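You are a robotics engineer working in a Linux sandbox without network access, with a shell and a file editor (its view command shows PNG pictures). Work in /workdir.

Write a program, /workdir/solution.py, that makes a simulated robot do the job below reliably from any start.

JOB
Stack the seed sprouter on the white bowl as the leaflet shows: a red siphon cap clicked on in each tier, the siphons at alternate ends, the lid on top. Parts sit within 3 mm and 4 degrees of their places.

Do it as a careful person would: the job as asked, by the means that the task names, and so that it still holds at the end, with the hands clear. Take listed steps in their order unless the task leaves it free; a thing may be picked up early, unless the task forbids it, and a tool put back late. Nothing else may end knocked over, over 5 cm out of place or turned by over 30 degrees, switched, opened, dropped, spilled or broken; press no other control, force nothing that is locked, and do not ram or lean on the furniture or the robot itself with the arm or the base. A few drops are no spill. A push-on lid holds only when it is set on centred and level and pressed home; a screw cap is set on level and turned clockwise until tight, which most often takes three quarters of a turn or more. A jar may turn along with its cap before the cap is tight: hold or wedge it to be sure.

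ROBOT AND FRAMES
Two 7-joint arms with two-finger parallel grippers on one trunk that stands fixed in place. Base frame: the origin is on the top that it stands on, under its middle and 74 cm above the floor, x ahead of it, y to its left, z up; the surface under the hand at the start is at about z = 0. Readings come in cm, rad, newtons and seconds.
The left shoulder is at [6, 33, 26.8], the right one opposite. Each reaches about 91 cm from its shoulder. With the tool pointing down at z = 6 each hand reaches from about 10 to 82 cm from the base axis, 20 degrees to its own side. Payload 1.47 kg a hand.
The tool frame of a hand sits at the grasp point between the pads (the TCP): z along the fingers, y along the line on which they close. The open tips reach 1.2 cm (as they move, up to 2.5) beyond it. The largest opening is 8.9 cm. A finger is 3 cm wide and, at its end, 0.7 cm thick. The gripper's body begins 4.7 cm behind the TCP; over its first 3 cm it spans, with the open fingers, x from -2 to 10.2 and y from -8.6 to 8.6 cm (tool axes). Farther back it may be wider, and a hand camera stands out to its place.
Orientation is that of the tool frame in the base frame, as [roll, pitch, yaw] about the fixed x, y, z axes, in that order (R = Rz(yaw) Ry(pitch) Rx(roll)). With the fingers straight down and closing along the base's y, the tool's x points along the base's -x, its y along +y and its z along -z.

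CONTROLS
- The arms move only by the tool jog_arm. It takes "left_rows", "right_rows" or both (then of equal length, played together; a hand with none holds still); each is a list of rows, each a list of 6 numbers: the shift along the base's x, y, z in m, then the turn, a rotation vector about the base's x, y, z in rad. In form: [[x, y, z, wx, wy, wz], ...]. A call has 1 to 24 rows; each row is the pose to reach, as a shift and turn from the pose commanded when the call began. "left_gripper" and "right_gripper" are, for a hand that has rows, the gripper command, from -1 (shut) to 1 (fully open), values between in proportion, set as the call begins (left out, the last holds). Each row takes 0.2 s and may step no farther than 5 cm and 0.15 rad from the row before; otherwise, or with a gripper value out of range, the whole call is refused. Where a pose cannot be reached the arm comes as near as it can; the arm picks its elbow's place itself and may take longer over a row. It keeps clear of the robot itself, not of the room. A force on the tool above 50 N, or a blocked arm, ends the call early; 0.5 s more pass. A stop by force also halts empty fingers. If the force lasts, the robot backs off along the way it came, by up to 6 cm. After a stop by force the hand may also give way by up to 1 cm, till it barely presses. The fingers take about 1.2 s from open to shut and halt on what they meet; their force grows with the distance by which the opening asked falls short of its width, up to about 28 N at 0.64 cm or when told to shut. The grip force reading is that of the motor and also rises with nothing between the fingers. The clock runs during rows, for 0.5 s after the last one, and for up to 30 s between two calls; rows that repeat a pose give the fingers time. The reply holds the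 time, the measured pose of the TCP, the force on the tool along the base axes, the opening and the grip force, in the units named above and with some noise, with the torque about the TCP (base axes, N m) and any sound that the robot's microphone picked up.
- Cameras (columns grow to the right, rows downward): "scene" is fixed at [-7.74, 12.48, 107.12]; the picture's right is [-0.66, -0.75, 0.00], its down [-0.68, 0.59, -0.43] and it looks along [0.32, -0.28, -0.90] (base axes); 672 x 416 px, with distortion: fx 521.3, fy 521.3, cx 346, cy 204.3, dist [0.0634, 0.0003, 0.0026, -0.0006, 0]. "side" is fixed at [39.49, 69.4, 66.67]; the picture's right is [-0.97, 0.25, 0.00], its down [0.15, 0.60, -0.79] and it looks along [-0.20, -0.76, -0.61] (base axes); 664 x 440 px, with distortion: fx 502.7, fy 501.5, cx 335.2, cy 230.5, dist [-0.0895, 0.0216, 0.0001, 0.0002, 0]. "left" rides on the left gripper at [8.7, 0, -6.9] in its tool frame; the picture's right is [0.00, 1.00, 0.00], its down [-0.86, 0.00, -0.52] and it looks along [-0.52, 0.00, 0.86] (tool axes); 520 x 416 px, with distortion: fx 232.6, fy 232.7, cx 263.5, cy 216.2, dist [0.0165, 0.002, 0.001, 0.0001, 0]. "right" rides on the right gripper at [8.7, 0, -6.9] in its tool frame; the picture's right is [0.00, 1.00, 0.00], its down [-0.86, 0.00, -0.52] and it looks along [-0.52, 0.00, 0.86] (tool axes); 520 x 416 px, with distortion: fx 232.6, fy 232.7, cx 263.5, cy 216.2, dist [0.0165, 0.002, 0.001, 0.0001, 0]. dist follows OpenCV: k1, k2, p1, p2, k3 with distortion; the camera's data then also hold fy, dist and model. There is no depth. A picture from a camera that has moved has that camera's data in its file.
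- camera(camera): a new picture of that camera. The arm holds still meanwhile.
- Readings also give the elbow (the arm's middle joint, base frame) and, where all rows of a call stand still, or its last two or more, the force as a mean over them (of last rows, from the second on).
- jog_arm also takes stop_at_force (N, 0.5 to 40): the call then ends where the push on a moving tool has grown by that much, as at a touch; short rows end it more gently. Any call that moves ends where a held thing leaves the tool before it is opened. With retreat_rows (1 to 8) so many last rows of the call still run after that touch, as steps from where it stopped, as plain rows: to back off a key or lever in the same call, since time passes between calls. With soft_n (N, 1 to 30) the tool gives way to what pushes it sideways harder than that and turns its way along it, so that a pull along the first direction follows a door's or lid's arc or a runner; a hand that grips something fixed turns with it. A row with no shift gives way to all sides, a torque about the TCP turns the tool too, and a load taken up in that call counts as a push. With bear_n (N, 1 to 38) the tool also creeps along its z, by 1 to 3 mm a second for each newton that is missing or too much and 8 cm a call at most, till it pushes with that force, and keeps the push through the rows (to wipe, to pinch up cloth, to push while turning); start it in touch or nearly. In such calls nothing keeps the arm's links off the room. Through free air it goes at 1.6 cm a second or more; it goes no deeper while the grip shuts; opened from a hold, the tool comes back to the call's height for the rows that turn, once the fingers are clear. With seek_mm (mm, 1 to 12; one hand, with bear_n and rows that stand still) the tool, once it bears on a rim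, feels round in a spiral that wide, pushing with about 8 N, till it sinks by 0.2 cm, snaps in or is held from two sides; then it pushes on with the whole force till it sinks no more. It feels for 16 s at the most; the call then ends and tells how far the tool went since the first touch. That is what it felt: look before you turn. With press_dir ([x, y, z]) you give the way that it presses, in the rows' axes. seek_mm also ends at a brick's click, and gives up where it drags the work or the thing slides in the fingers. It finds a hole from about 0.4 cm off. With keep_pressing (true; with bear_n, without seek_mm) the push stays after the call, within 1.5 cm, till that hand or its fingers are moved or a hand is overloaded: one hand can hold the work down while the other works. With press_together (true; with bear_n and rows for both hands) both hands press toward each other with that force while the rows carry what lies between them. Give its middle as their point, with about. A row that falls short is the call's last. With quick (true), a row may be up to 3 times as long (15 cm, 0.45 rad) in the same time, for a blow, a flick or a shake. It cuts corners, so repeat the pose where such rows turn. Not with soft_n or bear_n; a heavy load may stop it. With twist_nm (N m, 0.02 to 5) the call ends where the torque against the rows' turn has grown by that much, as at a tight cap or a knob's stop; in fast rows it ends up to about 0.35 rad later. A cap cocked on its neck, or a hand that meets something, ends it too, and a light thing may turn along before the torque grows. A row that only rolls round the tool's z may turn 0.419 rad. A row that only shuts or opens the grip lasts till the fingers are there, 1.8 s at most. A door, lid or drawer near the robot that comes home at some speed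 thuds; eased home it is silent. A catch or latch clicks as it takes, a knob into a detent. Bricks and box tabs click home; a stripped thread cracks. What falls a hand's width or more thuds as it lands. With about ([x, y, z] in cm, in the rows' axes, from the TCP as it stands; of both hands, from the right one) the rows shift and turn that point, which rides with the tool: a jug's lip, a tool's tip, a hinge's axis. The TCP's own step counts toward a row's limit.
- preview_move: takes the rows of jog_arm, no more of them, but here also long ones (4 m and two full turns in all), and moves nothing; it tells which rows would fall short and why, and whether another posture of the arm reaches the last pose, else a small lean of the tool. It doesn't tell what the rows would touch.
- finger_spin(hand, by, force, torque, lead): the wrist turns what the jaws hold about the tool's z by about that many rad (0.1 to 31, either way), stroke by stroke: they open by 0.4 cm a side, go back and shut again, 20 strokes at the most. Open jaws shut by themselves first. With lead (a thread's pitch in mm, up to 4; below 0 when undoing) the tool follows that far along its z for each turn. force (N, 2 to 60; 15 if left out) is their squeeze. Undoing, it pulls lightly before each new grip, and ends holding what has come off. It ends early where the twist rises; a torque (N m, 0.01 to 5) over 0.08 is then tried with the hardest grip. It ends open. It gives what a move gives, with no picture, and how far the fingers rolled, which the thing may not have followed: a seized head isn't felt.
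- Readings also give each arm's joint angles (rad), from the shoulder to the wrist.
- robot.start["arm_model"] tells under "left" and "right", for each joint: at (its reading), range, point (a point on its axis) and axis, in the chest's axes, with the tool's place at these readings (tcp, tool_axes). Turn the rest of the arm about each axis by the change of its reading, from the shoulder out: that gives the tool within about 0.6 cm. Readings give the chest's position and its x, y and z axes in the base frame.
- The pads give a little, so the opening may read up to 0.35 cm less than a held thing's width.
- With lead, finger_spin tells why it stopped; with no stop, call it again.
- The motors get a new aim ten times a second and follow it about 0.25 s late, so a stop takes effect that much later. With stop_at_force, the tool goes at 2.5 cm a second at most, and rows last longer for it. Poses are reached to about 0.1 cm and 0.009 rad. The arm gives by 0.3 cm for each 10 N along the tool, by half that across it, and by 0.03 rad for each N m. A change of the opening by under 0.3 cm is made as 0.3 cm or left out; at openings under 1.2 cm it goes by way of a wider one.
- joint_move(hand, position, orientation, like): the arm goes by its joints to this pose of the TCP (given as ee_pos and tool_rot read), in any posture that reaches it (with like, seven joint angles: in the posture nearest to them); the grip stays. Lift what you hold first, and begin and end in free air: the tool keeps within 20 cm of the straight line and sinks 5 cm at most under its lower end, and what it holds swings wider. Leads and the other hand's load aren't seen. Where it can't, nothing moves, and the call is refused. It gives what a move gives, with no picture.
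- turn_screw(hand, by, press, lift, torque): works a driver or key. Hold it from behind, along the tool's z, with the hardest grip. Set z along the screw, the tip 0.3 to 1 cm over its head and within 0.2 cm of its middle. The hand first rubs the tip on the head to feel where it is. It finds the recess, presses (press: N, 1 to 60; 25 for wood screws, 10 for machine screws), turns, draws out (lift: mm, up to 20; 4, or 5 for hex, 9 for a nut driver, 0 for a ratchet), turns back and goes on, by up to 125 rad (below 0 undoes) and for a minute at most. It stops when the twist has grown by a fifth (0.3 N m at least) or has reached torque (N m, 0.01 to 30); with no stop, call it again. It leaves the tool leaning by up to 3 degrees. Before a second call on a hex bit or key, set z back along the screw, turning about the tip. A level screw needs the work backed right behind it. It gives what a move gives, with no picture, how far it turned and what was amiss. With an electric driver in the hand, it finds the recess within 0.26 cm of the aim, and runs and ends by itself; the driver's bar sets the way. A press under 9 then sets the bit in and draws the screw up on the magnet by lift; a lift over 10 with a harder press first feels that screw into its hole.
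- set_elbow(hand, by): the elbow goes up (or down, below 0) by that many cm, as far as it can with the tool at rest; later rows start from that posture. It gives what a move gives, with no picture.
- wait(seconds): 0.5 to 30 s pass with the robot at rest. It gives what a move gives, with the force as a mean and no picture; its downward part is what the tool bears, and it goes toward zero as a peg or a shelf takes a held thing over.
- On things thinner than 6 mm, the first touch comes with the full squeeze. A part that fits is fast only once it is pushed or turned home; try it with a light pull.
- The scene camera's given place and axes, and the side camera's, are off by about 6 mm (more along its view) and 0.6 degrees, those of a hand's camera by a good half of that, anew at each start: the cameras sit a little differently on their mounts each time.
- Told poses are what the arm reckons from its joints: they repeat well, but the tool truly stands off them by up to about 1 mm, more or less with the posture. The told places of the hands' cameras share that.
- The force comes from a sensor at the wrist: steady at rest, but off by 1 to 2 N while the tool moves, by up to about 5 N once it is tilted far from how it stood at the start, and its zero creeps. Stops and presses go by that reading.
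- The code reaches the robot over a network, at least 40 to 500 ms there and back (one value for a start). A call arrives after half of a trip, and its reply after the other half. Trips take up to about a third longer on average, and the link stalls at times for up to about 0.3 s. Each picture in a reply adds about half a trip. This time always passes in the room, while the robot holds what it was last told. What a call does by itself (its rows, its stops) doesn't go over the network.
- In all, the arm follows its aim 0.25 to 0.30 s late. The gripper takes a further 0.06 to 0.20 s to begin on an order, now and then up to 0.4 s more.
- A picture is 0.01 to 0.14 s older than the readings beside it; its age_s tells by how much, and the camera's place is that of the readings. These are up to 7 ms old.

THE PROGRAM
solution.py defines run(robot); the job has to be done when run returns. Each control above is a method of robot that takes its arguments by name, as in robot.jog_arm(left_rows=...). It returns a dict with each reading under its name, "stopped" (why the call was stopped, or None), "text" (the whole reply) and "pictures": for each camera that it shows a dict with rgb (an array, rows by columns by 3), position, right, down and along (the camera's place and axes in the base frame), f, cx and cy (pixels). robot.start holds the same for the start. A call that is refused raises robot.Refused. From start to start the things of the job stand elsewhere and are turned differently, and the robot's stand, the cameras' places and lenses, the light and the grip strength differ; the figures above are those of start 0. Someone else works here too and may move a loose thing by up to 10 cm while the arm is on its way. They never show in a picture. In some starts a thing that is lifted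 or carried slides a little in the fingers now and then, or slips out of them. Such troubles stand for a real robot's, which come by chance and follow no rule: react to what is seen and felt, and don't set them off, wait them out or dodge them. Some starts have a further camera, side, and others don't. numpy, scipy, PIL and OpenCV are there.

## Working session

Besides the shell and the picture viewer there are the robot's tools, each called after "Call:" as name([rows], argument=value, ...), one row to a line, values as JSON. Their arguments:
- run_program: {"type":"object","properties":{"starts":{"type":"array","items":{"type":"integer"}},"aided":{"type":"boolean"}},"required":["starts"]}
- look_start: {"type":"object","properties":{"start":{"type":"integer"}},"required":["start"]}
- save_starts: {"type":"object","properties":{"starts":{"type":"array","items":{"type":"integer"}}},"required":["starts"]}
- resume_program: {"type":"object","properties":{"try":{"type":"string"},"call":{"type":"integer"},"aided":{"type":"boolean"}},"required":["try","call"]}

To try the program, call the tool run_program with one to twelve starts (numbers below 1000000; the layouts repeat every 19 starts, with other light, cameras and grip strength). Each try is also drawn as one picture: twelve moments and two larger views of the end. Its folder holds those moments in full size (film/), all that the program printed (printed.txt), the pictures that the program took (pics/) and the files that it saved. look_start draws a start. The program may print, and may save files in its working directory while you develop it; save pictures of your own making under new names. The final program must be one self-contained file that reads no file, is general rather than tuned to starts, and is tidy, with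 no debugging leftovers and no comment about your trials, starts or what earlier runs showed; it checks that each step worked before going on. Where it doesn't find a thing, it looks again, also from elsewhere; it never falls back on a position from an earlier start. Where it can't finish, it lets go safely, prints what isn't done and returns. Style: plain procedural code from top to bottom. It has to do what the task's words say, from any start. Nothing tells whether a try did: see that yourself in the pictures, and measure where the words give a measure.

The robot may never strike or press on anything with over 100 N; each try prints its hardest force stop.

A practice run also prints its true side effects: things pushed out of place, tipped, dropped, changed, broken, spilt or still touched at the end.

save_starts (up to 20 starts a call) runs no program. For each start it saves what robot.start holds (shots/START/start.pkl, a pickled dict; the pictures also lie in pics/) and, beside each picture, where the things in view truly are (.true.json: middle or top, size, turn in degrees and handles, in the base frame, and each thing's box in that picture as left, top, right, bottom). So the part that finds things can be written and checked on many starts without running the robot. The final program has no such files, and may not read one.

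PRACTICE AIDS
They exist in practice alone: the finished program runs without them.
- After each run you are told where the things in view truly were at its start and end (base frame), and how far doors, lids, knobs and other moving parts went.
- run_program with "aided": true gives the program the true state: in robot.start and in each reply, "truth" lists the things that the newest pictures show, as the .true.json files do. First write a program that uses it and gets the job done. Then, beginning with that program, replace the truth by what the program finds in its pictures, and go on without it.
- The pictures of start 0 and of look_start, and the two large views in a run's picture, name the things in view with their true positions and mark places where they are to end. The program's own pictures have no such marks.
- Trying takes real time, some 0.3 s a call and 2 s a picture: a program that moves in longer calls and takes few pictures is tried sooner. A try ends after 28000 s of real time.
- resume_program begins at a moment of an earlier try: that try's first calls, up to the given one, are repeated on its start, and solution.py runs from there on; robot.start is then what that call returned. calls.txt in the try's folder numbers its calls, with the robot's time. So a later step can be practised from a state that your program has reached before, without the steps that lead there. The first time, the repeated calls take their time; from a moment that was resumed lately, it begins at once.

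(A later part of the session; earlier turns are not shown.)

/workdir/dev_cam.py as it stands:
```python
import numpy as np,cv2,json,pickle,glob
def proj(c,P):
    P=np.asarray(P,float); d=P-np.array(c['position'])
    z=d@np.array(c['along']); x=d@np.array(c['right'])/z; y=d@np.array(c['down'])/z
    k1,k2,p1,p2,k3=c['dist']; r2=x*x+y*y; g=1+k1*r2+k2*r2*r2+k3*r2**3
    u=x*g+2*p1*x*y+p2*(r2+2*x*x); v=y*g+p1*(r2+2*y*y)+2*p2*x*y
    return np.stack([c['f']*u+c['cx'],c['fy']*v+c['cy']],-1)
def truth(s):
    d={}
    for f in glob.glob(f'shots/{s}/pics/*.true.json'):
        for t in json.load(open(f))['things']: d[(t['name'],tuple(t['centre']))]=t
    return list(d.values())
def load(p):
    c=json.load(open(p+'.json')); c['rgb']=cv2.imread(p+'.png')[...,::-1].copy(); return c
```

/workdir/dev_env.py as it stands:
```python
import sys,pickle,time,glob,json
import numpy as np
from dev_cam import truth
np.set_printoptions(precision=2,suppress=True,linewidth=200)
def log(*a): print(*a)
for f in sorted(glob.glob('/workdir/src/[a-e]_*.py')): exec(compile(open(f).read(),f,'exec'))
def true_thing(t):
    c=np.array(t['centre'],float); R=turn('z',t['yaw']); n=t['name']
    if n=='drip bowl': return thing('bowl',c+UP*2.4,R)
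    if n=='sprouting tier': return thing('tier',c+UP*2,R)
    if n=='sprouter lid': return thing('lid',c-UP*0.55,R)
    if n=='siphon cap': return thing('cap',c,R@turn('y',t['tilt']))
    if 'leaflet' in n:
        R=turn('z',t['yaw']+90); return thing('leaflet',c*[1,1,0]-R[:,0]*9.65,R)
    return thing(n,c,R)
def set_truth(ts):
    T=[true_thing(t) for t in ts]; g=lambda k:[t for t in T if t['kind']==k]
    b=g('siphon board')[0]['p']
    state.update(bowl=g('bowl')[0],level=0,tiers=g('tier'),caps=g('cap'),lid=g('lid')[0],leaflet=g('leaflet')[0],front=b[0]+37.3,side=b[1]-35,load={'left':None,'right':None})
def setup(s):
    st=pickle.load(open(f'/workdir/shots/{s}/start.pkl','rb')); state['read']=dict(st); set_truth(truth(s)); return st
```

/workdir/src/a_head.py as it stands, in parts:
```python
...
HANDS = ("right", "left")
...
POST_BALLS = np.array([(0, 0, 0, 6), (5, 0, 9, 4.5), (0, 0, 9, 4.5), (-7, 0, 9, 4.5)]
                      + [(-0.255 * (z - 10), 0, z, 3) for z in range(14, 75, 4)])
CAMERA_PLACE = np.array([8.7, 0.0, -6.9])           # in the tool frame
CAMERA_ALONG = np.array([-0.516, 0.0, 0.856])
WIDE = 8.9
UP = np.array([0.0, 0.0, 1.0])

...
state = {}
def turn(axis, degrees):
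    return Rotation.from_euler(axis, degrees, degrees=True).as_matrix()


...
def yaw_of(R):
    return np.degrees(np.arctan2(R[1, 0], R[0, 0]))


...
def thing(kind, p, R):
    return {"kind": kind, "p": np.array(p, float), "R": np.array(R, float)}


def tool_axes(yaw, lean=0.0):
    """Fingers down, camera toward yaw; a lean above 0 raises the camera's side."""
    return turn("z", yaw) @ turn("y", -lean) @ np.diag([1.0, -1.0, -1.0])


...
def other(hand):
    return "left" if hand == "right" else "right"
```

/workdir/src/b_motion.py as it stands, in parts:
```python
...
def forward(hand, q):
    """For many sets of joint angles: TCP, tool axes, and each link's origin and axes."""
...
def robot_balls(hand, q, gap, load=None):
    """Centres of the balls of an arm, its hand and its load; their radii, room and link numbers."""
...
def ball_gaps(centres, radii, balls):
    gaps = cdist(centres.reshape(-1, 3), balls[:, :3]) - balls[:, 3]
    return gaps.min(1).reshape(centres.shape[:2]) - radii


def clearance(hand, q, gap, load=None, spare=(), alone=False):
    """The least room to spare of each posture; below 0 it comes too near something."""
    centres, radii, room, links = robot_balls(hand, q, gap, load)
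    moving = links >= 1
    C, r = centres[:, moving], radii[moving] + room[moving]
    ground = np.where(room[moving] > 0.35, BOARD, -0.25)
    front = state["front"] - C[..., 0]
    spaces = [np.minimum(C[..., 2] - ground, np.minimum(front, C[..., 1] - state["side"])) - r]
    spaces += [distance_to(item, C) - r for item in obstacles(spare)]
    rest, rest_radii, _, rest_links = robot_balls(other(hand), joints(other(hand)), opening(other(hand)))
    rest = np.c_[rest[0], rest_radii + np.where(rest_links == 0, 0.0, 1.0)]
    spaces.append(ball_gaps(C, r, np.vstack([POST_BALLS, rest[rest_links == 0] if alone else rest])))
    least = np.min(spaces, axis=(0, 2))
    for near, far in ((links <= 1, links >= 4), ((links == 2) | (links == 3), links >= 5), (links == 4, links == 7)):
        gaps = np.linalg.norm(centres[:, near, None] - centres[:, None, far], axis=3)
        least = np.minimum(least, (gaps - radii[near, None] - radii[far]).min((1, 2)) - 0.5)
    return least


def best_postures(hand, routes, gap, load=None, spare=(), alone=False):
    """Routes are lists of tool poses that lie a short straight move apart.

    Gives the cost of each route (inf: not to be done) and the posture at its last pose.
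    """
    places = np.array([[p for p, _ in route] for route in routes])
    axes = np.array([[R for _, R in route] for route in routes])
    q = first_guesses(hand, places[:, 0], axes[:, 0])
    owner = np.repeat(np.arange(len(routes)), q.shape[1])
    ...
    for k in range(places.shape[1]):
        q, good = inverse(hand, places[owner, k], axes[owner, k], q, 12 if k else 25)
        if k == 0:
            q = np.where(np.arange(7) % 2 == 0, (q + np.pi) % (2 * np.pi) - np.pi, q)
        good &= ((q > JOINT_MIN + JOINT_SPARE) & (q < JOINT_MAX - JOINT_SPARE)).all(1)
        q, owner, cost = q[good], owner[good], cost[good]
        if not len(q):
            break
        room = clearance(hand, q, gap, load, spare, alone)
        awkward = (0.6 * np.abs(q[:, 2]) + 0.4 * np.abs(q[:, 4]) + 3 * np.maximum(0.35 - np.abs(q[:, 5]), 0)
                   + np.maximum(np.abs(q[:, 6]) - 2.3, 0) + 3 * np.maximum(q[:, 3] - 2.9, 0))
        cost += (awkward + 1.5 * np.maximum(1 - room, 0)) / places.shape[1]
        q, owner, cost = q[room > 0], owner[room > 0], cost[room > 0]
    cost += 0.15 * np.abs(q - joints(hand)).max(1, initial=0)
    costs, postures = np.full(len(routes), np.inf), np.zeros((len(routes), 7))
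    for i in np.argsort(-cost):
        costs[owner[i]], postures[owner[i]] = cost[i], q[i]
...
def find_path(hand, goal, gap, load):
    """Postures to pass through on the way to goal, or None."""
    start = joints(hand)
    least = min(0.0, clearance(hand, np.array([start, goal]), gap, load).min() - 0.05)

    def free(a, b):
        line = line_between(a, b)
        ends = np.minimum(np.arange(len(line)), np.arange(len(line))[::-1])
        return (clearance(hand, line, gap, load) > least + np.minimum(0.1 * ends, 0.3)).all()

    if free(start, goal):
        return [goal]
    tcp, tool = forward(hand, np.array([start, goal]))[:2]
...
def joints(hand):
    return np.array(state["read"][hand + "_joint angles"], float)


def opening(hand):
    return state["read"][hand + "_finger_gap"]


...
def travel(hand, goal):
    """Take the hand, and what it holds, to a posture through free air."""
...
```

View /workdir/start0/pics/000_scene.png

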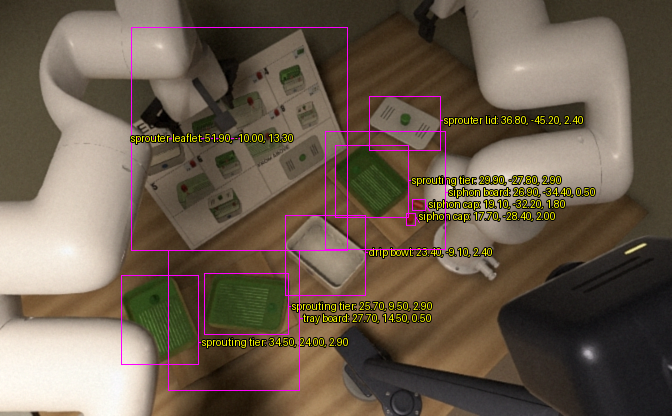

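View /workdir/start0/pics/000_side.png

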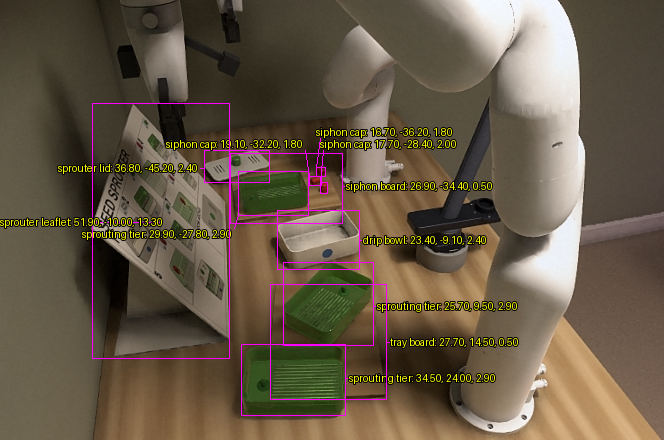

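```bash
cd /workdir && python - <<'E'
from dev_cam import *
for s in range(19):
    T=truth(s); st=pickle.load(open(f'shots/{s}/start.pkl','rb'))
    g=lambda n:[t for t in T if t['name']==n]
    f=lambda t:'(%.1f,%.1f,%.1f y%d t%d)'%(*t['centre'],t['yaw'],t['tilt'])
    print(s,'bowl',*map(f,g('drip bowl')),'tiers',*map(f,g('sprouting tier')),'lid',*map(f,g('sprouter lid')))
    print('    caps',*map(f,g('siphon cap')),'sb',*map(f,g('siphon board')),g('siphon board')[0]['size'],'tb',*map(f,g('tray board')),g('tray board')[0]['size'],'leaf',*map(f,g('sprouter leaflet')))
    print('    L',st['left_ee_pos'],'R',st['right_ee_pos'],set(t['name'] for t in T)-{'drip bowl','sprouting tier','sprouter lid','siphon cap','siphon board','tray board','sprouter leaflet'})
E
```

```text
0 bowl (23.4,-9.1,2.4 y-172 t0) tiers (25.7,9.5,2.9 y-138 t0) (34.5,24.0,2.9 y-13 t0) (29.9,-27.8,2.9 y0 t0) lid (36.8,-45.2,2.4 y-164 t0)
    caps (17.7,-28.4,2.0 y-90 t0) (19.1,-32.2,1.8 y22 t90) (16.7,-36.2,1.8 y101 t90) sb (26.9,-34.4,0.5 y-90 t0) [25.0, 24.0, 0.9] tb (27.7,14.5,0.5 y-102 t0) [25.0, 18.0, 0.9] leaf (51.9,-10.0,13.3 y-93 t0)
    L [46.15, -3.05, 34.06] R [34.03, -47.97, 34.59] set()
1 bowl (32.2,5.1,2.4 y-122 t0) tiers (34.6,23.4,2.9 y-3 t0) (35.3,36.6,2.9 y-3 t0) (34.9,-12.8,2.9 y0 t0) lid (40.2,-32.6,2.3 y108 t6)
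    caps (22.9,-10.1,1.8 y-130 t90) (22.7,-19.4,2.0 y-90 t0) (26.9,-23.8,1.8 y-1 t90) sb (31.9,-19.4,0.5 y-90 t0) [25.0, 24.0, 0.9] tb (35.0,30.0,0.5 y-93 t0) [25.0, 18.0, 0.9] leaf (57.8,2.5,13.3 y-88 t0)
    L [35.43, 16.69, 34.98] R [34.27, -19.03, 35.52] set()
2 bowl (40.4,-4.9,2.4 y72 t0) tiers (36.6,13.7,2.9 y0 t0) (32.2,28.8,2.9 y46 t0) (39.9,-22.8,2.9 y0 t0) lid (43.1,-39.7,2.4 y108 t0)
    caps (29.3,-24.1,1.8 y12 t90) (28.1,-32.3,1.8 y-153 t90) (22.8,-35.8,1.1 y-156 t180) sb (36.9,-29.4,0.5 y-90 t0) [25.0, 24.0, 0.9] tb (36.6,20.3,0.5 y-90 t0) [25.0, 18.0, 0.9] leaf (62.0,-8.0,13.3 y-88 t0)
    L [47.97, 9.94, 32.77] R [37.06, -27.73, 31.3] set()
3 bowl (38.8,-7.0,2.4 y-170 t0) tiers (34.8,10.2,2.9 y-8 t0) (36.9,30.9,2.9 y-105 t0) (39.9,-22.8,2.9 y0 t0) lid (43.2,-41.3,2.4 y-57 t0)
    caps (29.0,-20.4,1.8 y62 t90) (27.7,-29.4,2.0 y-90 t0) (20.6,-35.3,0.9 y68 t90) sb (36.9,-29.4,0.5 y-90 t0) [25.0, 24.0, 0.9] tb (37.8,19.9,0.5 y-93 t0) [25.0, 18.0, 0.9] leaf (62.8,-2.1,13.3 y-90 t0)
    L [46.2, 2.35, 35.1] R [46.53, -45.63, 30.29] set()
4 bowl (33.4,5.2,2.4 y113 t0) tiers (37.0,22.6,2.9 y-2 t0) (41.7,40.7,2.9 y73 t0) (39.9,-12.8,2.9 y0 t0) lid (42.6,-28.3,2.4 y-82 t0)
    caps (27.6,-9.3,1.8 y-87 t90) (29.5,-17.8,1.8 y-26 t90) (23.1,-21.6,1.1 y-171 t180) sb (36.9,-19.4,0.5 y-90 t0) [25.0, 24.0, 0.9] tb (37.3,29.2,0.5 y-92 t0) [25.0, 18.0, 0.9] leaf (62.5,13.1,13.3 y-92 t0)
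    L [40.91, 21.54, 27.84] R [42.95, -17.2, 27.88] set()
5 bowl (36.8,4.9,2.4 y-73 t0) tiers (33.8,25.0,2.9 y169 t0) (44.7,39.6,2.9 y170 t0) (39.9,-12.8,2.9 y0 t0) lid (42.4,-30.6,2.4 y69 t0)
    caps (27.7,-13.4,2.0 y-90 t0) (30.8,-20.3,1.8 y79 t90) (22.1,-29.7,0.8 y57 t90) sb (36.9,-19.4,0.5 y-90 t0) [25.0, 24.0, 0.9] tb (39.0,30.6,0.5 y-100 t0) [25.0, 18.0, 0.9] leaf (63.2,1.0,13.3 y-91 t0)
    L [44.2, 13.76, 26.73] R [40.5, -22.45, 31.62] set()
6 bowl (33.2,-3.4,2.4 y-72 t0) tiers (32.0,18.6,2.9 y10 t0) (33.2,30.3,2.9 y10 t0) (39.0,-22.3,2.9 y6 t0) lid (38.7,-42.0,2.3 y-16 t8)
    caps (28.9,-23.3,1.8 y41 t90) (28.0,-29.0,1.8 y22 t90) (19.5,-39.4,0.9 y-34 t90) sb (36.6,-29.2,0.5 y-84 t0) [25.0, 24.0, 0.9] tb (34.4,23.8,0.5 y-80 t0) [25.0, 18.0, 0.9] leaf (62.2,-0.7,13.3 y-93 t0)
    L [46.04, 3.81, 34.49] R [43.11, -36.7, 29.21] set()
7 bowl (34.5,-4.8,2.4 y-89 t0) tiers (38.2,12.4,2.9 y25 t0) (32.4,31.3,2.9 y33 t0) (39.9,-22.4,2.9 y2 t0) lid (40.7,-44.1,2.1 y-36 t5)
    caps (29.0,-17.5,1.7 y67 t90) (27.9,-29.3,2.0 y-88 t0) (21.7,-36.1,0.9 y56 t90) sb (37.1,-29.0,0.5 y-88 t0) [25.0, 24.0, 0.9] tb (34.9,20.0,0.5 y-86 t0) [25.0, 18.0, 0.9] leaf (62.7,0.7,13.3 y-90 t0)
    L [53.74, 2.61, 25.92] R [40.28, -38.32, 30.26] set()
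8 bowl (26.4,11.2,2.4 y-37 t0) tiers (26.9,28.0,2.9 y0 t0) (30.4,46.3,2.9 y-162 t0) (30.0,-7.1,2.9 y0 t0) lid (29.6,-23.4,2.4 y-55 t0)
    caps (19.3,-1.8,1.8 y57 t90) (17.8,-13.7,2.0 y-90 t0) (10.7,-23.7,0.9 y44 t90) sb (27.0,-13.7,0.5 y-90 t0) [25.0, 24.0, 0.9] tb (26.9,34.6,0.5 y-90 t0) [25.0, 18.0, 0.9] leaf (51.0,11.7,13.3 y-92 t0)
    L [33.53, 20.26, 34.37] R [39.04, -3.86, 31.21] set()
9 bowl (33.0,-4.8,2.4 y-54 t0) tiers (36.6,12.5,2.9 y-2 t0) (45.4,27.3,2.9 y72 t0) (39.9,-22.8,2.9 y0 t0) lid (37.8,-40.4,2.4 y-156 t0)
    caps (29.7,-20.1,1.8 y-38 t90) (30.0,-28.4,1.8 y63 t90) (19.0,-36.2,0.9 y-165 t90) sb (36.9,-29.4,0.5 y-90 t0) [25.0, 24.0, 0.9] tb (36.8,19.1,0.5 y-92 t0) [25.0, 18.0, 0.9] leaf (61.3,-8.2,13.3 y-88 t0)
    L [38.9, 4.22, 29.05] R [37.77, -26.79, 33.31] set()
10 bowl (23.8,5.0,2.4 y103 t0) tiers (28.6,21.7,2.9 y4 t0) (27.6,34.8,2.9 y4 t0) (29.9,-12.6,2.9 y-2 t0) lid (32.1,-32.5,2.3 y163 t8)
    caps (17.7,-12.8,2.0 y-92 t0) (18.1,-20.7,1.8 y-111 t90) (10.3,-23.3,0.9 y-70 t90) sb (26.7,-19.1,0.5 y-92 t0) [25.0, 24.0, 0.9] tb (28.1,28.2,0.5 y-86 t0) [25.0, 18.0, 0.9] leaf (51.4,7.0,13.3 y-87 t0)
    L [36.54, 14.09, 35.25] R [41.59, -20.31, 28.22] set()
11 bowl (25.6,9.7,2.4 y-99 t0) tiers (27.2,26.9,2.9 y-5 t0) (27.7,44.7,2.9 y-77 t0) (31.1,-7.7,2.9 y-1 t0) lid (32.0,-24.8,2.4 y12 t0)
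    caps (21.0,-6.4,1.8 y60 t90) (18.8,-14.1,2.0 y-91 t0) (10.9,-21.4,0.9 y-134 t90) sb (28.0,-14.3,0.5 y-91 t0) [25.0, 24.0, 0.9] tb (27.8,33.5,0.5 y-95 t0) [25.0, 18.0, 0.9] leaf (49.7,21.4,13.3 y-90 t0)
    L [39.3, 24.48, 31.24] R [38.58, -6.67, 28.96] set()
12 bowl (32.6,0.1,2.4 y150 t0) tiers (35.0,16.1,2.9 y-3 t0) (39.1,31.6,2.9 y-92 t0) (35.2,-16.0,2.9 y173 t0) lid (34.9,-31.0,2.4 y0 t0)
    caps (22.7,-18.4,2.0 y-90 t0) (22.7,-24.4,2.0 y-90 t0) (19.0,-27.5,1.2 y-170 t121) sb (31.9,-24.4,0.5 y-90 t0) [25.0, 24.0, 0.9] tb (35.4,22.7,0.5 y-93 t0) [25.0, 18.0, 0.9] leaf (56.4,0.1,13.3 y-90 t0)
    L [37.4, 11.52, 31.58] R [40.8, -21.92, 30.2] set()
13 bowl (35.5,3.7,2.4 y23 t0) tiers (39.8,21.6,2.9 y11 t0) (36.2,37.7,2.9 y125 t0) (41.8,-13.5,2.9 y-170 t0) lid (42.1,-28.8,2.4 y-86 t0)
    caps (27.7,-13.4,2.0 y-90 t0) (30.7,-21.8,1.8 y-136 t90) (20.8,-25.8,0.9 y70 t90) sb (36.9,-19.4,0.5 y-90 t0) [25.0, 24.0, 0.9] tb (38.5,28.1,0.5 y-79 t0) [25.0, 18.0, 0.9] leaf (62.4,0.5,13.3 y-87 t0)
    L [43.95, 14.47, 27.08] R [34.61, -18.13, 32.9] set()
14 bowl (27.2,-4.8,2.4 y41 t0) tiers (33.1,12.8,2.9 y-3 t0) (31.9,30.9,2.9 y8 t0) (36.6,-23.0,2.9 y94 t0) lid (39.6,-42.8,2.3 y134 t6)
    caps (25.2,-24.3,1.8 y-7 t90) (22.7,-29.4,2.0 y-90 t0) (24.2,-37.5,1.8 y52 t90) sb (31.9,-29.4,0.5 y-90 t0) [25.0, 24.0, 0.9] tb (33.5,19.3,0.5 y-93 t0) [25.0, 18.0, 0.9] leaf (56.0,-4.6,13.3 y-90 t0)
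    L [38.95, 4.11, 27.85] R [49.98, -40.86, 25.46] set()
15 bowl (29.4,4.6,2.4 y-94 t0) tiers (27.5,20.8,2.9 y-177 t0) (27.9,41.4,2.9 y46 t0) (34.1,-13.6,2.9 y-7 t0) lid (34.5,-29.4,2.4 y-30 t0)
    caps (23.0,-7.8,1.8 y-33 t90) (22.9,-15.8,1.8 y-128 t90) (17.1,-21.2,0.9 y-83 t90) sb (30.4,-19.8,0.5 y-97 t0) [25.0, 24.0, 0.9] tb (29.9,31.1,0.5 y-88 t0) [25.0, 18.0, 0.9] leaf (57.8,3.6,13.3 y-89 t0)
    L [42.02, 19.39, 29.38] R [37.26, -12.07, 32.72] set()
16 bowl (35.8,-2.3,2.4 y-109 t0) tiers (39.3,16.0,2.9 y-1 t0) (41.8,34.0,2.9 y63 t0) (41.0,-20.0,2.9 y-2 t0) lid (42.7,-37.4,2.4 y-151 t0)
    caps (29.0,-14.1,1.8 y-174 t90) (28.6,-26.2,2.0 y-92 t0) (28.5,-30.2,1.8 y-5 t90) sb (37.8,-26.5,0.5 y-92 t0) [25.0, 24.0, 0.9] tb (39.4,22.6,0.5 y-91 t0) [25.0, 18.0, 0.9] leaf (61.9,-0.8,13.3 y-90 t0)
    L [45.07, 10.67, 28.52] R [45.71, -30.42, 27.54] set()
17 bowl (34.1,2.1,2.4 y-145 t0) tiers (32.4,21.4,2.9 y160 t0) (38.2,36.2,2.9 y-11 t0) (35.2,-16.6,2.9 y0 t0) lid (35.7,-32.5,2.4 y146 t0)
    caps (23.2,-11.9,1.8 y41 t90) (23.0,-23.3,2.0 y-90 t0) (15.0,-27.2,0.9 y-174 t90) sb (32.2,-23.3,0.5 y-90 t0) [25.0, 24.0, 0.9] tb (32.5,25.8,0.5 y-97 t0) [25.0, 18.0, 0.9] leaf (57.5,4.8,13.3 y-90 t0)
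    L [43.63, 15.43, 26.44] R [41.91, -19.69, 28.76] set()
18 bowl (24.8,7.6,2.4 y94 t0) tiers (27.0,24.6,2.9 y-11 t0) (29.5,37.5,2.9 y-11 t0) (29.9,-12.8,2.9 y0 t0) lid (29.9,-26.0,2.4 y0 t0)
    caps (17.9,-10.3,1.8 y-173 t90) (17.7,-19.4,2.0 y-90 t0) (11.4,-21.1,0.9 y-89 t90) sb (26.9,-19.4,0.5 y-90 t0) [25.0, 24.0, 0.9] tb (28.3,31.0,0.5 y-101 t0) [25.0, 18.0, 0.9] leaf (52.6,9.9,13.3 y-90 t0)
    L [39.43, 24.19, 28.86] R [42.21, -19.01, 26.06] set()
```

```bash
cd /workdir && cat lib0.py lib1.py lib2.py ex5.py ex6.py; cat runs/010_start1/printed.txt | cut -c1-220 | head -60
```

```text
import numpy as np, cv2, pickle
from scipy.spatial.transform import Rotation as Rot
S={}
def note(r):
    S.setdefault('r',{}).update(r)
    return r
def pose(h):
    r=S['r']
    return np.array(r[h+'_ee_pos'],float), Rot.from_euler('xyz',r[h+'_tool_rot']).as_matrix()
def rz(a): return Rot.from_euler('z',a,degrees=True).as_matrix()
def ry(a): return Rot.from_euler('y',a,degrees=True).as_matrix()
def rx(a): return Rot.from_euler('x',a,degrees=True).as_matrix()
DOWN=np.diag([-1.,1,-1])
CAM=np.array([8.7,0,-6.9])
def move(robot,h,p,R=None,grip=None,step=4.0,**kw):
    for it in range(6):
        p0,R0=pose(h)
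        if R is None: R=R0
        d=np.array(p,float)-p0; w=Rot.from_matrix(R@R0.T).as_rotvec()
        n=max(1,int(np.ceil(max(np.linalg.norm(d)/step,np.linalg.norm(w)/0.14))))
        rows=[list(np.r_[d/100,w]*(k+1)/n) for k in range(min(n,24))]
        a={h+'_rows':rows}
        if grip is not None: a[h+'_gripper']=grip
        r=note(robot.jog_arm(**a,**kw))
        if r['stopped']: print('stopped',r['stopped'])
        if n<=24: break
    return r
def show(h,tag=''):
    r=S['r']; print(tag,'t',r['clock'],r[h+'_ee_pos'],r[h+'_tool_rot'],'F',r[h+'_contact_force'],'gap',r[h+'_finger_gap'],r[h+'_grasp_force'],'q',r[h+'_joint angles'])
def things(name):
    return [t for t in S['truth'] if t['name']==name]
SIGN={'left':-1.0,'right':1.0}
BASE={'left':np.array([6.,33,26.8]),'right':np.array([6.,-33,26.8])}
LINK=np.array([[0,0,0],[0,0,0],[0,0,29.3],[5.25,0,0],[-7.75,0,34.25],[0,0,0],[-7.6,0,9.7]])
QLO=np.array([-3.054,-2.024,-3.054,-0.052,-3.054,-1.658,-3.054]); QHI=np.array([3.054,2.059,3.054,3.159,3.054,3.106,3.054])
def fk(h,q):
    q=np.atleast_2d(q); n=len(q)
    R=np.tile(np.eye(3),(n,1,1)); p=np.tile(BASE[h],(n,1)); P=[];A=[]
    for i in range(7):
        p=p+R@LINK[i]
        a=q[:,i]*(SIGN[h] if i%2==0 else 1); c,s=np.cos(a)[:,None],np.sin(a)[:,None]
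        x,y,z=R[:,:,0],R[:,:,1],R[:,:,2]
        P.append(p); A.append(z*SIGN[h] if i%2==0 else y)
        R=np.stack([c*x+s*y,c*y-s*x,z] if i%2==0 else [c*x-s*z,y,s*x+c*z],-1)
    return p+15*R[:,:,2],R*[-1,-1,1],np.stack(P,1),np.stack(A,1)
def ik(h,p,R,q,iters=40,hold=True):
    q=np.array(q,float)
    for it in range(iters):
        t,T,P,A=fk(h,q)
        e=np.concatenate([(p-t)/25,Rot.from_matrix(R@T.transpose(0,2,1)).as_rotvec()],1)
        J=np.concatenate([np.cross(A,t[:,None]-P)/25,A],2)
        if hold: J[:,2]*=0.0
        d=(J@np.linalg.solve(J.transpose(0,2,1)@J+1e-3*np.eye(6),e[...,None]))[...,0]
        q+=d*np.minimum(1,0.5/(np.abs(d).max(1,keepdims=True)+1e-9))
        q[:,6]=(q[:,6]+np.pi)%(2*np.pi)-np.pi
        q[:,:6]=np.clip(q[:,:6],QLO[:6],QHI[:6])
    return q,(np.abs(e).max(1)<2e-3)&(np.abs(q[:,6])<3.0)
def seed(h,p,R,q3=0.0):
    w=p-24.7*R[:,2]-BASE[h]; az=np.arctan2(w[1],w[0])
    r=max(np.hypot(w[0],w[1])-6,5); d=np.clip(np.hypot(r,w[2]),16,63)
    q2=np.pi/2-np.arctan2(w[2],r)-np.arccos(np.clip((29.77**2+d*d-35.12**2)/(2*29.77*d),-1,1))-0.177
    q4=np.pi-np.arccos(np.clip((29.77**2+35.12**2-d*d)/(2*29.77*35.12),-1,1))+0.4
    pitch=np.arctan2(R[0,2]*np.cos(az)+R[1,2]*np.sin(az),R[2,2])%(2*np.pi)
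    q=np.array([SIGN[h]*az-q3,q2,q3,q4,0,pitch-q2-q4,0])
    T=fk(h,q)[1][0]; M=T.T@R
    q[6]=SIGN[h]*np.arctan2(M[1,0]-M[0,1],M[0,0]+M[1,1])
    return q
def jmove(robot,h,p,R,q3=0.0):
    p=np.array(p,float)
    q,ok=ik(h,p[None],R[None],seed(h,p,R,q3)[None])
    if not ok[0]: print('ik',ok,q.round(3))
    t0=S['r']['clock']
    r=note(robot.joint_move(hand=h,position=list(p),orientation=list(Rot.from_matrix(R).as_euler('xyz')),like=list(q[0])))
    if r['stopped']: print(r['stopped'])
    return r
def gcmd(gap): return float(np.clip(gap/8.9*2-1,-1,1))
def grip(robot,h,gap):
    return note(robot.jog_arm(**{h+'_rows':[[0]*6],h+'_gripper':gcmd(gap)}))
def T(name,near):
    return min([t for t in S['truth'] if t['name']==name],key=lambda t:np.hypot(t['centre'][0]-near[0],t['centre'][1]-near[1]))
def pic(robot,h):
    r=robot.camera(camera=h)
    if 'truth' in r: S['seen']=r['truth']
    return r
def seen(name):
    for t in S['seen']:
        if t['name'] in name: print('   seen',t['name'],t['centre'],t['yaw'],t['tilt'],t['foot_top_z'])
def extra(r):
    print('   ',[l for l in r['text'].split('\n') if not l.startswith(('left_','right_','chest','clock','left joints','right joints'))])
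def lookat(robot,h,target,yaw,tilt,d):
    R=rz(yaw)@ry(tilt)@DOWN
    along=R@np.array([-0.516,0,0.856])
    cam=np.array(target)-along*d
    jmove(robot,h,cam-R@CAM,R)
    pic(robot,h)
def brief(h,tag=''):
    r=S['r']; print(tag,'t',r['clock'],r[h+'_ee_pos'],r[h+'_tool_rot'],'F',r[h+'_contact_force'],'T',r[h+'_ft_torque'],'gap',r[h+'_finger_gap'],r[h+'_grasp_force'])
def run(robot):
    note(robot.start); S['truth']=robot.start['truth']
    h='right'
    jmove(robot,'left',[35,40,30],rz(-60)@DOWN)
    t=T('sprouting tier',[34.9,-12.8]); cap=T('siphon cap',[22.7,-19.4])
    c=np.array(t['centre']); k=np.array(cap['centre'])
    R=rz(180)@DOWN
    jmove(robot,h,[30,-20,25],R); grip(robot,h,3.2)
    jmove(robot,h,[k[0],k[1],10],R); pic(robot,h)
    move(robot,h,[k[0],k[1],3.1+2.5-1.3],stop_at_force=5); brief(h,'down'); pic(robot,h)
    grip(robot,h,0); brief(h,'pinch'); pic(robot,h); seen('siphon cap')
    move(robot,h,[k[0],k[1],10]); pic(robot,h); seen('siphon cap')
    s=c+[4.9,0,0]
    move(robot,h,[s[0],s[1],10]); pic(robot,h)
    move(robot,h,[s[0],s[1],7.0]); pic(robot,h); seen('siphon cap')
    for z in np.arange(6.8,3.9,-0.15):
        p=pose(h)[0]
        r=note(robot.jog_arm(right_rows=[[0,0,-0.0015,0,0,0]]*3)); brief(h,round(z,2)); 
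        if 'sound' in r['text'] or r['stopped'] or 'click' in r['text']: extra(r)
        if r['right_contact_force'][2]>30: break
    pic(robot,h); seen('siphon cap sprouting tier')
    r=note(robot.jog_arm(right_rows=[[0,0,0.012,0,0,0]]*3)); brief(h,'pull'); extra(r)
    pic(robot,h); seen('siphon cap sprouting tier')
    r=note(robot.jog_arm(right_rows=[[0,0,-0.005,0,0,0]],stop_at_force=3)); brief(h,'back'); extra(r)
    grip(robot,h,3.2); move(robot,h,[s[0],s[1],12]); pic(robot,h); seen('siphon cap sprouting tier')
def run(robot):
    note(robot.start); h='right'; show(h)
    for f in (6,9,12,15,18,21,25):
        r=note(robot.jog_arm(right_rows=[[0]*6]*8,bear_n=f)); brief(h,'bear %d'%f); extra(r)
        r=note(robot.jog_arm(right_rows=[[0,0,0.0003*f+0.005,0,0,0]]*3))
        brief(h,' pull'); extra(r); pic(robot,h)
        print([ (t['centre'],t['tilt']) for t in S['seen'] if t['name'] in('sprouting tier','siphon cap') and t['centre'][1]<0 and t['centre'][0]>33])
 t 39.9 [39.74, -12.79, 5.4] [3.129, 0.005, 0.0] F [0.0, -0.2, 0.1] gap 1.68 28.0 q [0.555, 0.086, -0.014, 2.515, -0.012, 0.552, 0.553]
bear 6 t 42.3 [39.81, -12.75, 5.19] [3.131, 0.003, 0.0] F [-1.2, -0.9, 7.0] T [-0.04, 0.01, 0.02] gap 1.68 27.9
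    ['stops so far: 1']
 pull t 43.6 [39.71, -12.79, 5.61] [3.129, 0.005, 0.0] F [0.2, -0.1, 0.3] T [0.01, 0.04, 0.0] gap 1.68 28.4
    ['stops so far: 1']
[([34.9, -12.8, 2.9], 0), ([39.7, -12.7, 3.3], 0)]
bear 9 t 46.4 [39.78, -12.73, 5.18] [3.131, 0.003, 0.0] F [-2.0, -1.3, 9.1] T [-0.06, 0.03, 0.0] gap 1.68 28.4
    ['stops so far: 1']
 pull t 47.7 [39.7, -12.84, 5.54] [3.129, 0.005, 0.0] F [-0.2, 0.1, 0.2] T [-0.02, -0.01, 0.0] gap 1.68 27.5
    ['stops so far: 1']
[([34.9, -12.8, 2.9], 0), ([39.7, -12.8, 3.3], 0)]
bear 12 t 50.5 [39.81, -12.77, 5.18] [3.131, 0.003, 0.0] F [-2.7, -1.8, 11.9] T [-0.08, 0.07, 0.0] gap 1.68 27.8
    ['stops so far: 1']
 pull t 51.8 [39.72, -12.81, 5.56] [3.129, 0.005, 0.0] F [-0.5, 0.0, 0.2] T [0.0, -0.07, -0.01] gap 1.68 27.8
    ['stops so far: 1']
[([34.9, -12.7, 2.9], 0), ([39.7, -12.7, 3.3], 0)]
bear 15 t 54.5 [39.88, -12.74, 5.17] [3.133, 0.002, 0.0] F [-4.1, -1.2, 13.9] T [-0.02, 0.05, 0.0] gap 1.68 28.7
    ['stops so far: 1']
 pull t 55.9 [39.71, -12.78, 5.5] [3.13, 0.005, 0.0] F [-0.3, -0.1, 0.0] T [0.01, -0.03, 0.0] gap 1.68 27.7
    ['stops so far: 1']
[([34.9, -12.7, 2.9], 0), ([39.7, -12.7, 3.2], 0)]
bear 18 t 58.6 [39.85, -12.74, 5.17] [3.133, 0.0, 0.0] F [-4.2, -2.5, 17.5] T [-0.13, 0.04, 0.01] gap 1.68 27.5
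    ['stops so far: 1']
 pull t 60.0 [39.72, -12.9, 5.37] [3.129, 0.005, 0.0] F [-0.4, 0.3, -0.1] T [-0.06, -0.04, 0.0] gap 1.68 28.0
    ['stops so far: 1']
[([34.9, -12.8, 2.9], 0), ([39.7, -12.8, 3.1], 1)]
bear 21 t 62.7 [39.86, -12.78, 5.0] [3.131, 0.0, 0.0] F [-5.8, -3.8, 20.7] T [-0.13, 0.07, -0.01] gap 1.68 27.9
    ['heard: snap', 'stops so far: 1']
 pull t 64.1 [39.61, -12.89, 5.2] [3.129, 0.004, 0.0] F [-0.3, -0.1, -0.8] T [0.02, -0.07, 0.0] gap 1.68 28.5
    ['stops so far: 1']
[([34.8, -12.7, 3.1], 0), ([39.6, -12.8, 3.0], 1)]
bear 25 t 66.8 [39.93, -12.71, 4.76] [3.133, -0.004, -0.001] F [-4.4, -3.9, 23.0] T [-0.08, 0.12, -0.01] gap 1.68 27.2
    ['stops so far: 1']
 pull t 68.2 [39.62, -12.95, 4.84] [3.13, 0.003, 0.0] F [0.1, 0.0, -0.8] T [-0.01, 0.0, 0.0] gap 1.68 28.1
    ['stops so far: 1']
[([34.7, -12.8, 3.0], 1), ([39.5, -12.9, 2.9], 1)]
```

```bash
cd /workdir && cat > dev_wrap.py <<'E'

# ---- development harness (not part of the final program)
import pickle as _pickle, time as _time, traceback as _tb
np.set_printoptions(precision=2, suppress=True, linewidth=220)
class _Rec:
    def __init__(self, robot):
        self._r = robot; self.start = robot.start; self.Refused = robot.Refused; self.tape = []; self.truth = robot.start.get('truth')
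        self._keep('start', {}, robot.start)
    def _keep(self, name, kw, reply):
        r = {k: v for k, v in reply.items() if k != 'pictures'}
        r['pictures'] = {c: {k: (v if k != 'rgb' else int(v.astype(np.int64).sum())) for k, v in p.items()} for c, p in (reply.get('pictures') or {}).items()}
        self.tape.append((name, kw, r))
    def __getattr__(self, name):
        f = getattr(self._r, name)
        def g(**kw):
            try: reply = f(**kw)
            except self.Refused as e:
                self.tape.append((name, kw, str(e))); raise
            self._keep(name, kw, reply)
            if name == 'camera': self.truth = reply.get('truth')
            if reply.get('stopped') and 'stop_at_force' not in kw: log('   STOPPED', name, reply['stopped'])
            if 'heard' in reply.get('text', ''): log('   HEARD', [l for l in reply['text'].split('\n') if 'heard' in l], reply.get('heard'))
            return reply
        return g
def log(*a):
    r = state.get('robot')
    print('[%d %.0fs]' % (len(r.tape) - 1, state['read'].get('clock', 0)) if hasattr(r, 'tape') else '', *[round(float(x), 2) if isinstance(x, (float, np.floating)) else x for x in a], flush=True)
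_run = run
def run(robot):
    rec = _Rec(robot); t0 = _time.process_time()
    try: _run(rec)
    except Exception: print(_tb.format_exc())
    finally:
        print('cpu', round(_time.process_time() - t0, 1))
        if not hasattr(robot, 'replaying'): _pickle.dump(rec.tape, open('tape.pkl', 'wb'))
E
cat > build.py <<'E'
import sys,glob,re
mode=sys.argv[1]
parts=[open(f).read().rstrip('\n') for f in sorted(glob.glob('/workdir/src/[a-z]_*.py'))]
text='\n\n\n'.join(parts)+'\n'
if mode=='dev':
    for f in sys.argv[2:]: text+='\n\n'+open(f).read()
    text+=open('/workdir/dev_wrap.py').read()
else:
    text=''.join(l for l in text.splitlines(True) if not l.lstrip().startswith('log('))
compile(text,'solution.py','exec')
open('/workdir/solution.py','w').write(text)
print(mode,len(text.splitlines()),'lines')
E
python - <<'E'
from dev_env import *
setup(6)
for q in ([0,-0.9,0,2.2,0,1.6,0],[0,-1.0,0,1.9,0,1.9,0],[0,-1.1,0,1.9,0,2.0,0],[0,-1.2,0,2.0,0,1.9,0],[0,-0.9,0,1.7,0,2.0,0]):
    t,T,o,F=forward('right',np.array(q)); print(q,t[0],T[0][:,2],o[0][3],o[0][5])
for h,y in (('right',-27),('left',27)):
    R=tool_axes(0,15); p=np.array([38,y,46])-R@CAMERA_PLACE
    c,q=best_postures(h,[[(p,R)]],8.9,alone=True); t,T,o,F=forward(h,q[0]); print(p,c,q,o[0][3],o[0][5])
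E
cat runs/010_start1/calls.txt | head -20; ls runs/010_start1 runs/010_start1/pics
```

```text
[0, -0.9, 0, 2.2, 0, 1.6, 0] [ 30.53 -33.    43.59] [ 0.24  0.   -0.97] [-13.69 -33.    49.13] [ 17.24 -33.    65.76]
[0, -1.0, 0, 1.9, 0, 1.9, 0] [ 21.63 -33.    53.68] [ 0.33  0.   -0.94] [-15.82 -33.    47.05] [  6.19 -33.    74.41]
[0, -1.1, 0, 1.9, 0, 2.0, 0] [ 16.87 -33.    53.46] [ 0.33  0.   -0.94] [-17.73 -33.    44.77] [  1.44 -33.    74.19]
[0, -1.2, 0, 2.0, 0, 1.9, 0] [ 17.19 -33.    52.65] [ 0.43  0.   -0.9 ] [-19.41 -33.    42.31] [ -0.24 -33.    71.73]
[0, -0.9, 0, 1.7, 0, 2.0, 0] [ 20.92 -33.    57.82] [ 0.33  0.   -0.94] [-13.69 -33.    49.13] [  5.48 -33.    78.55]
[ 31.38 -27.    37.08] [0.4] [[ 0.28 -0.95  0.01  2.43 -0.06  1.41  0.29]] [-14.02 -38.69  48.08] [ 17.95 -29.17  59.06]
[31.38 27.   37.08] [0.45] [[ 0.28 -0.95  0.01  2.43 -0.06  1.41  0.29]] [-14.02  38.69  48.08] [17.95 29.17 59.06]
1 5.7 s joint_move
2 10.0 s joint_move
3 11.8 s jog_arm
4 13.4 s joint_move
5 13.6 s camera
6 17.7 s jog_arm
7 17.9 s camera
8 19.4 s jog_arm
9 19.7 s camera
10 20.9 s jog_arm
11 21.2 s camera
12 23.2 s jog_arm
13 23.5 s camera
14 24.6 s jog_arm
15 24.8 s camera
16 26.3 s jog_arm
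17 27.6 s jog_arm
18 29.0 s jog_arm
19 30.4 s jog_arm
20 31.7 s jog_arm
runs/010_start1:
calls.txt
film
film.png
pics
printed.txt
solution.py

runs/010_start1/pics:
038_right.json
038_right.png
041_right.json
041_right.png
045_right.json
045_right.png
049_right.json
049_right.png
052_right.json
052_right.png
056_right.json
056_right.png
060_right.json
060_right.png
```

```bash
cd /workdir && python - <<'E'
import re
p='src/a_head.py'; s=open(p).read()
s=s.replace('''WIDE = 8.9
''','''CAMERA_SLANT = 31.0
LOOKOUT = np.array([0.0, -0.95, 0.0, 2.42, 0.2, 1.42, 0.0])
PARKED = np.array([0.0, -1.1, 0.0, 1.9, 0.0, 2.0, 0.0])
WIDE = 8.9
''')
open(p,'w').write(s)
p='src/b_motion.py'; s=open(p).read()
s=s.replace('def clearance(hand, q, gap, load=None, spare=(), alone=False):','def clearance(hand, q, gap, load=None, spare=(), partner=PARKED):')
s=s.replace('''    rest, rest_radii, _, rest_links = robot_balls(other(hand), joints(other(hand)), opening(other(hand)))
    rest = np.c_[rest[0], rest_radii + np.where(rest_links == 0, 0.0, 1.0)]
    spaces.append(ball_gaps(C, r, np.vstack([POST_BALLS, rest[rest_links == 0] if alone else rest])))
''','''    rest, rest_radii, _, rest_links = robot_balls(other(hand), partner, WIDE)
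    spaces.append(ball_gaps(C, r, np.vstack([POST_BALLS, np.c_[rest[0], rest_radii + (rest_links > 0)]])))
''')
s=s.replace('def best_postures(hand, routes, gap, load=None, spare=(), alone=False):','def best_postures(hand, routes, gap, load=None, spare=()):')
s=s.replace('room = clearance(hand, q, gap, load, spare, alone)','room = clearance(hand, q, gap, load, spare)')
s=s.replace('''    start = joints(hand)
    least = min(0.0, clearance(hand, np.array([start, goal]), gap, load).min() - 0.05)
''','''    start, partner = joints(hand), joints(other(hand))
    least = min(0.0, clearance(hand, np.array([start, goal]), gap, load, (), partner).min() - 0.05)
''')
s=s.replace("(clearance(hand, line, gap, load) > least","(clearance(hand, line, gap, load, (), partner) > least")
open(p,'w').write(s)
E
python - <<'E'
from dev_env import *
setup(6)
for q in (LOOKOUT,):
    t,T,o,F=forward('right',np.array(q)); print(q,t[0],T[0]@CAMERA_ALONG,t[0]+T[0]@CAMERA_PLACE,o[0][3],o[0][5])
E
cat > ex7.py <<'E'
def true_thing(t):
    c=np.array(t['centre'],float); R=turn('z',t['yaw']); n=t['name']
    if n=='drip bowl': return thing('bowl',c+UP*2.4,R)
    if n=='sprouting tier': return thing('tier',c+UP*2,R)
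    if n=='sprouter lid': return thing('lid',c-UP*0.55,R)
    if n=='siphon cap': return thing('cap',c,R@turn('y',t['tilt']))
    if 'leaflet' in n:
        R=turn('z',t['yaw']+90); return thing('leaflet',c*[1,1,0]-R[:,0]*9.65,R)
    return thing(n,c,R)
def camera_pose(target, yaw, slant, distance):
    R = tool_axes(yaw, CAMERA_SLANT - slant)
    return target - R @ (CAMERA_ALONG * distance + CAMERA_PLACE), R
def xlook(hand,target,yaws,slant,d,tag):
    routes=[[camera_pose(target,y,slant,d)] for y in yaws]
    c,q=best_postures(hand,routes,opening(hand))
    if not np.isfinite(c.min()): log(tag,'no pose'); return None
    ok=travel(hand,q[c.argmin()])
    state['robot'].camera(camera=hand); log('PIC',hand,tag,yaws[c.argmin()],ok,c.min(),joints(hand))
    return yaws[c.argmin()]
def run(robot):
    state.update(robot=robot,read=dict(robot.start),bowl=None,level=0,tiers=[],caps=[],lid=None,leaflet=None,front=62.0,side=-47.0,load={'left':None,'right':None})
    T=list(robot.start['truth'])
    for h in HANDS: log(travel(h,LOOKOUT))
    for h in HANDS:
        T+=robot.camera(camera=h)['truth']; log('PIC',h,'survey')
    robot.camera(camera='scene')
    T=[true_thing(t) for t in {(t['name'],round(t['centre'][0]/2.5),round(t['centre'][1]/2.5)) if 0 else (t['name'],tuple(t['centre'])):t for t in T}.values()]
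    U=[]
    for t in T[::-1]:
        if not any(u['kind']==t['kind'] and np.linalg.norm(u['p']-t['p'])<1.6 for u in U): U.append(t)
    g=lambda k:[t for t in U if t['kind']==k]
    b=g('siphon board')[0]['p']
    state.update(bowl=g('bowl')[0],tiers=g('tier'),caps=g('cap'),lid=g('lid')[0],leaflet=g('leaflet')[0],front=b[0]+36,side=b[1]-34)
    ALL=np.arange(0,360,20)
    for h in ('left','right'):
        travel(other(h),PARKED)
        B=state['bowl']; y=yaw_of(B['R'])
        xlook(h,B['p'],ALL,0,30,'bowl far')
        xlook(h,B['p'],y+90+np.array([-30,-15,0,15,30]),42,21,'bowl side')
        xlook(h,B['p'],y-90+np.array([-30,-15,0,15,30]),42,21,'bowl side')
        xlook(h,B['p'],ALL,0,16,'bowl near')
        for t in state['tiers']:
            if (t['p'][1]>B['p'][1])==(h=='left'): xlook(h,t['p'],ALL,0,17,'tier')
    xlook(h,state['lid']['p'],ALL,0,19,'lid')
    for cap in state['caps']:
        y=xlook(h,cap['p'],ALL,0,19,'cap top')
        xlook(h,cap['p'],ALL[:9],35,19,'cap a')
        xlook(h,cap['p'],ALL[9:],35,19,'cap b')
    travel(h,PARKED)
E
python build.py dev ex7.py
```

```text
[ 0.   -0.95  0.    2.42  0.2   1.42  0.  ] [ 31.98 -28.38  37.7 ] [-0.29  0.18 -0.94] [ 38.7  -29.99  46.39] [-14.78 -33.    48.11] [ 18.52 -33.    59.27]
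dev 502 lines
```

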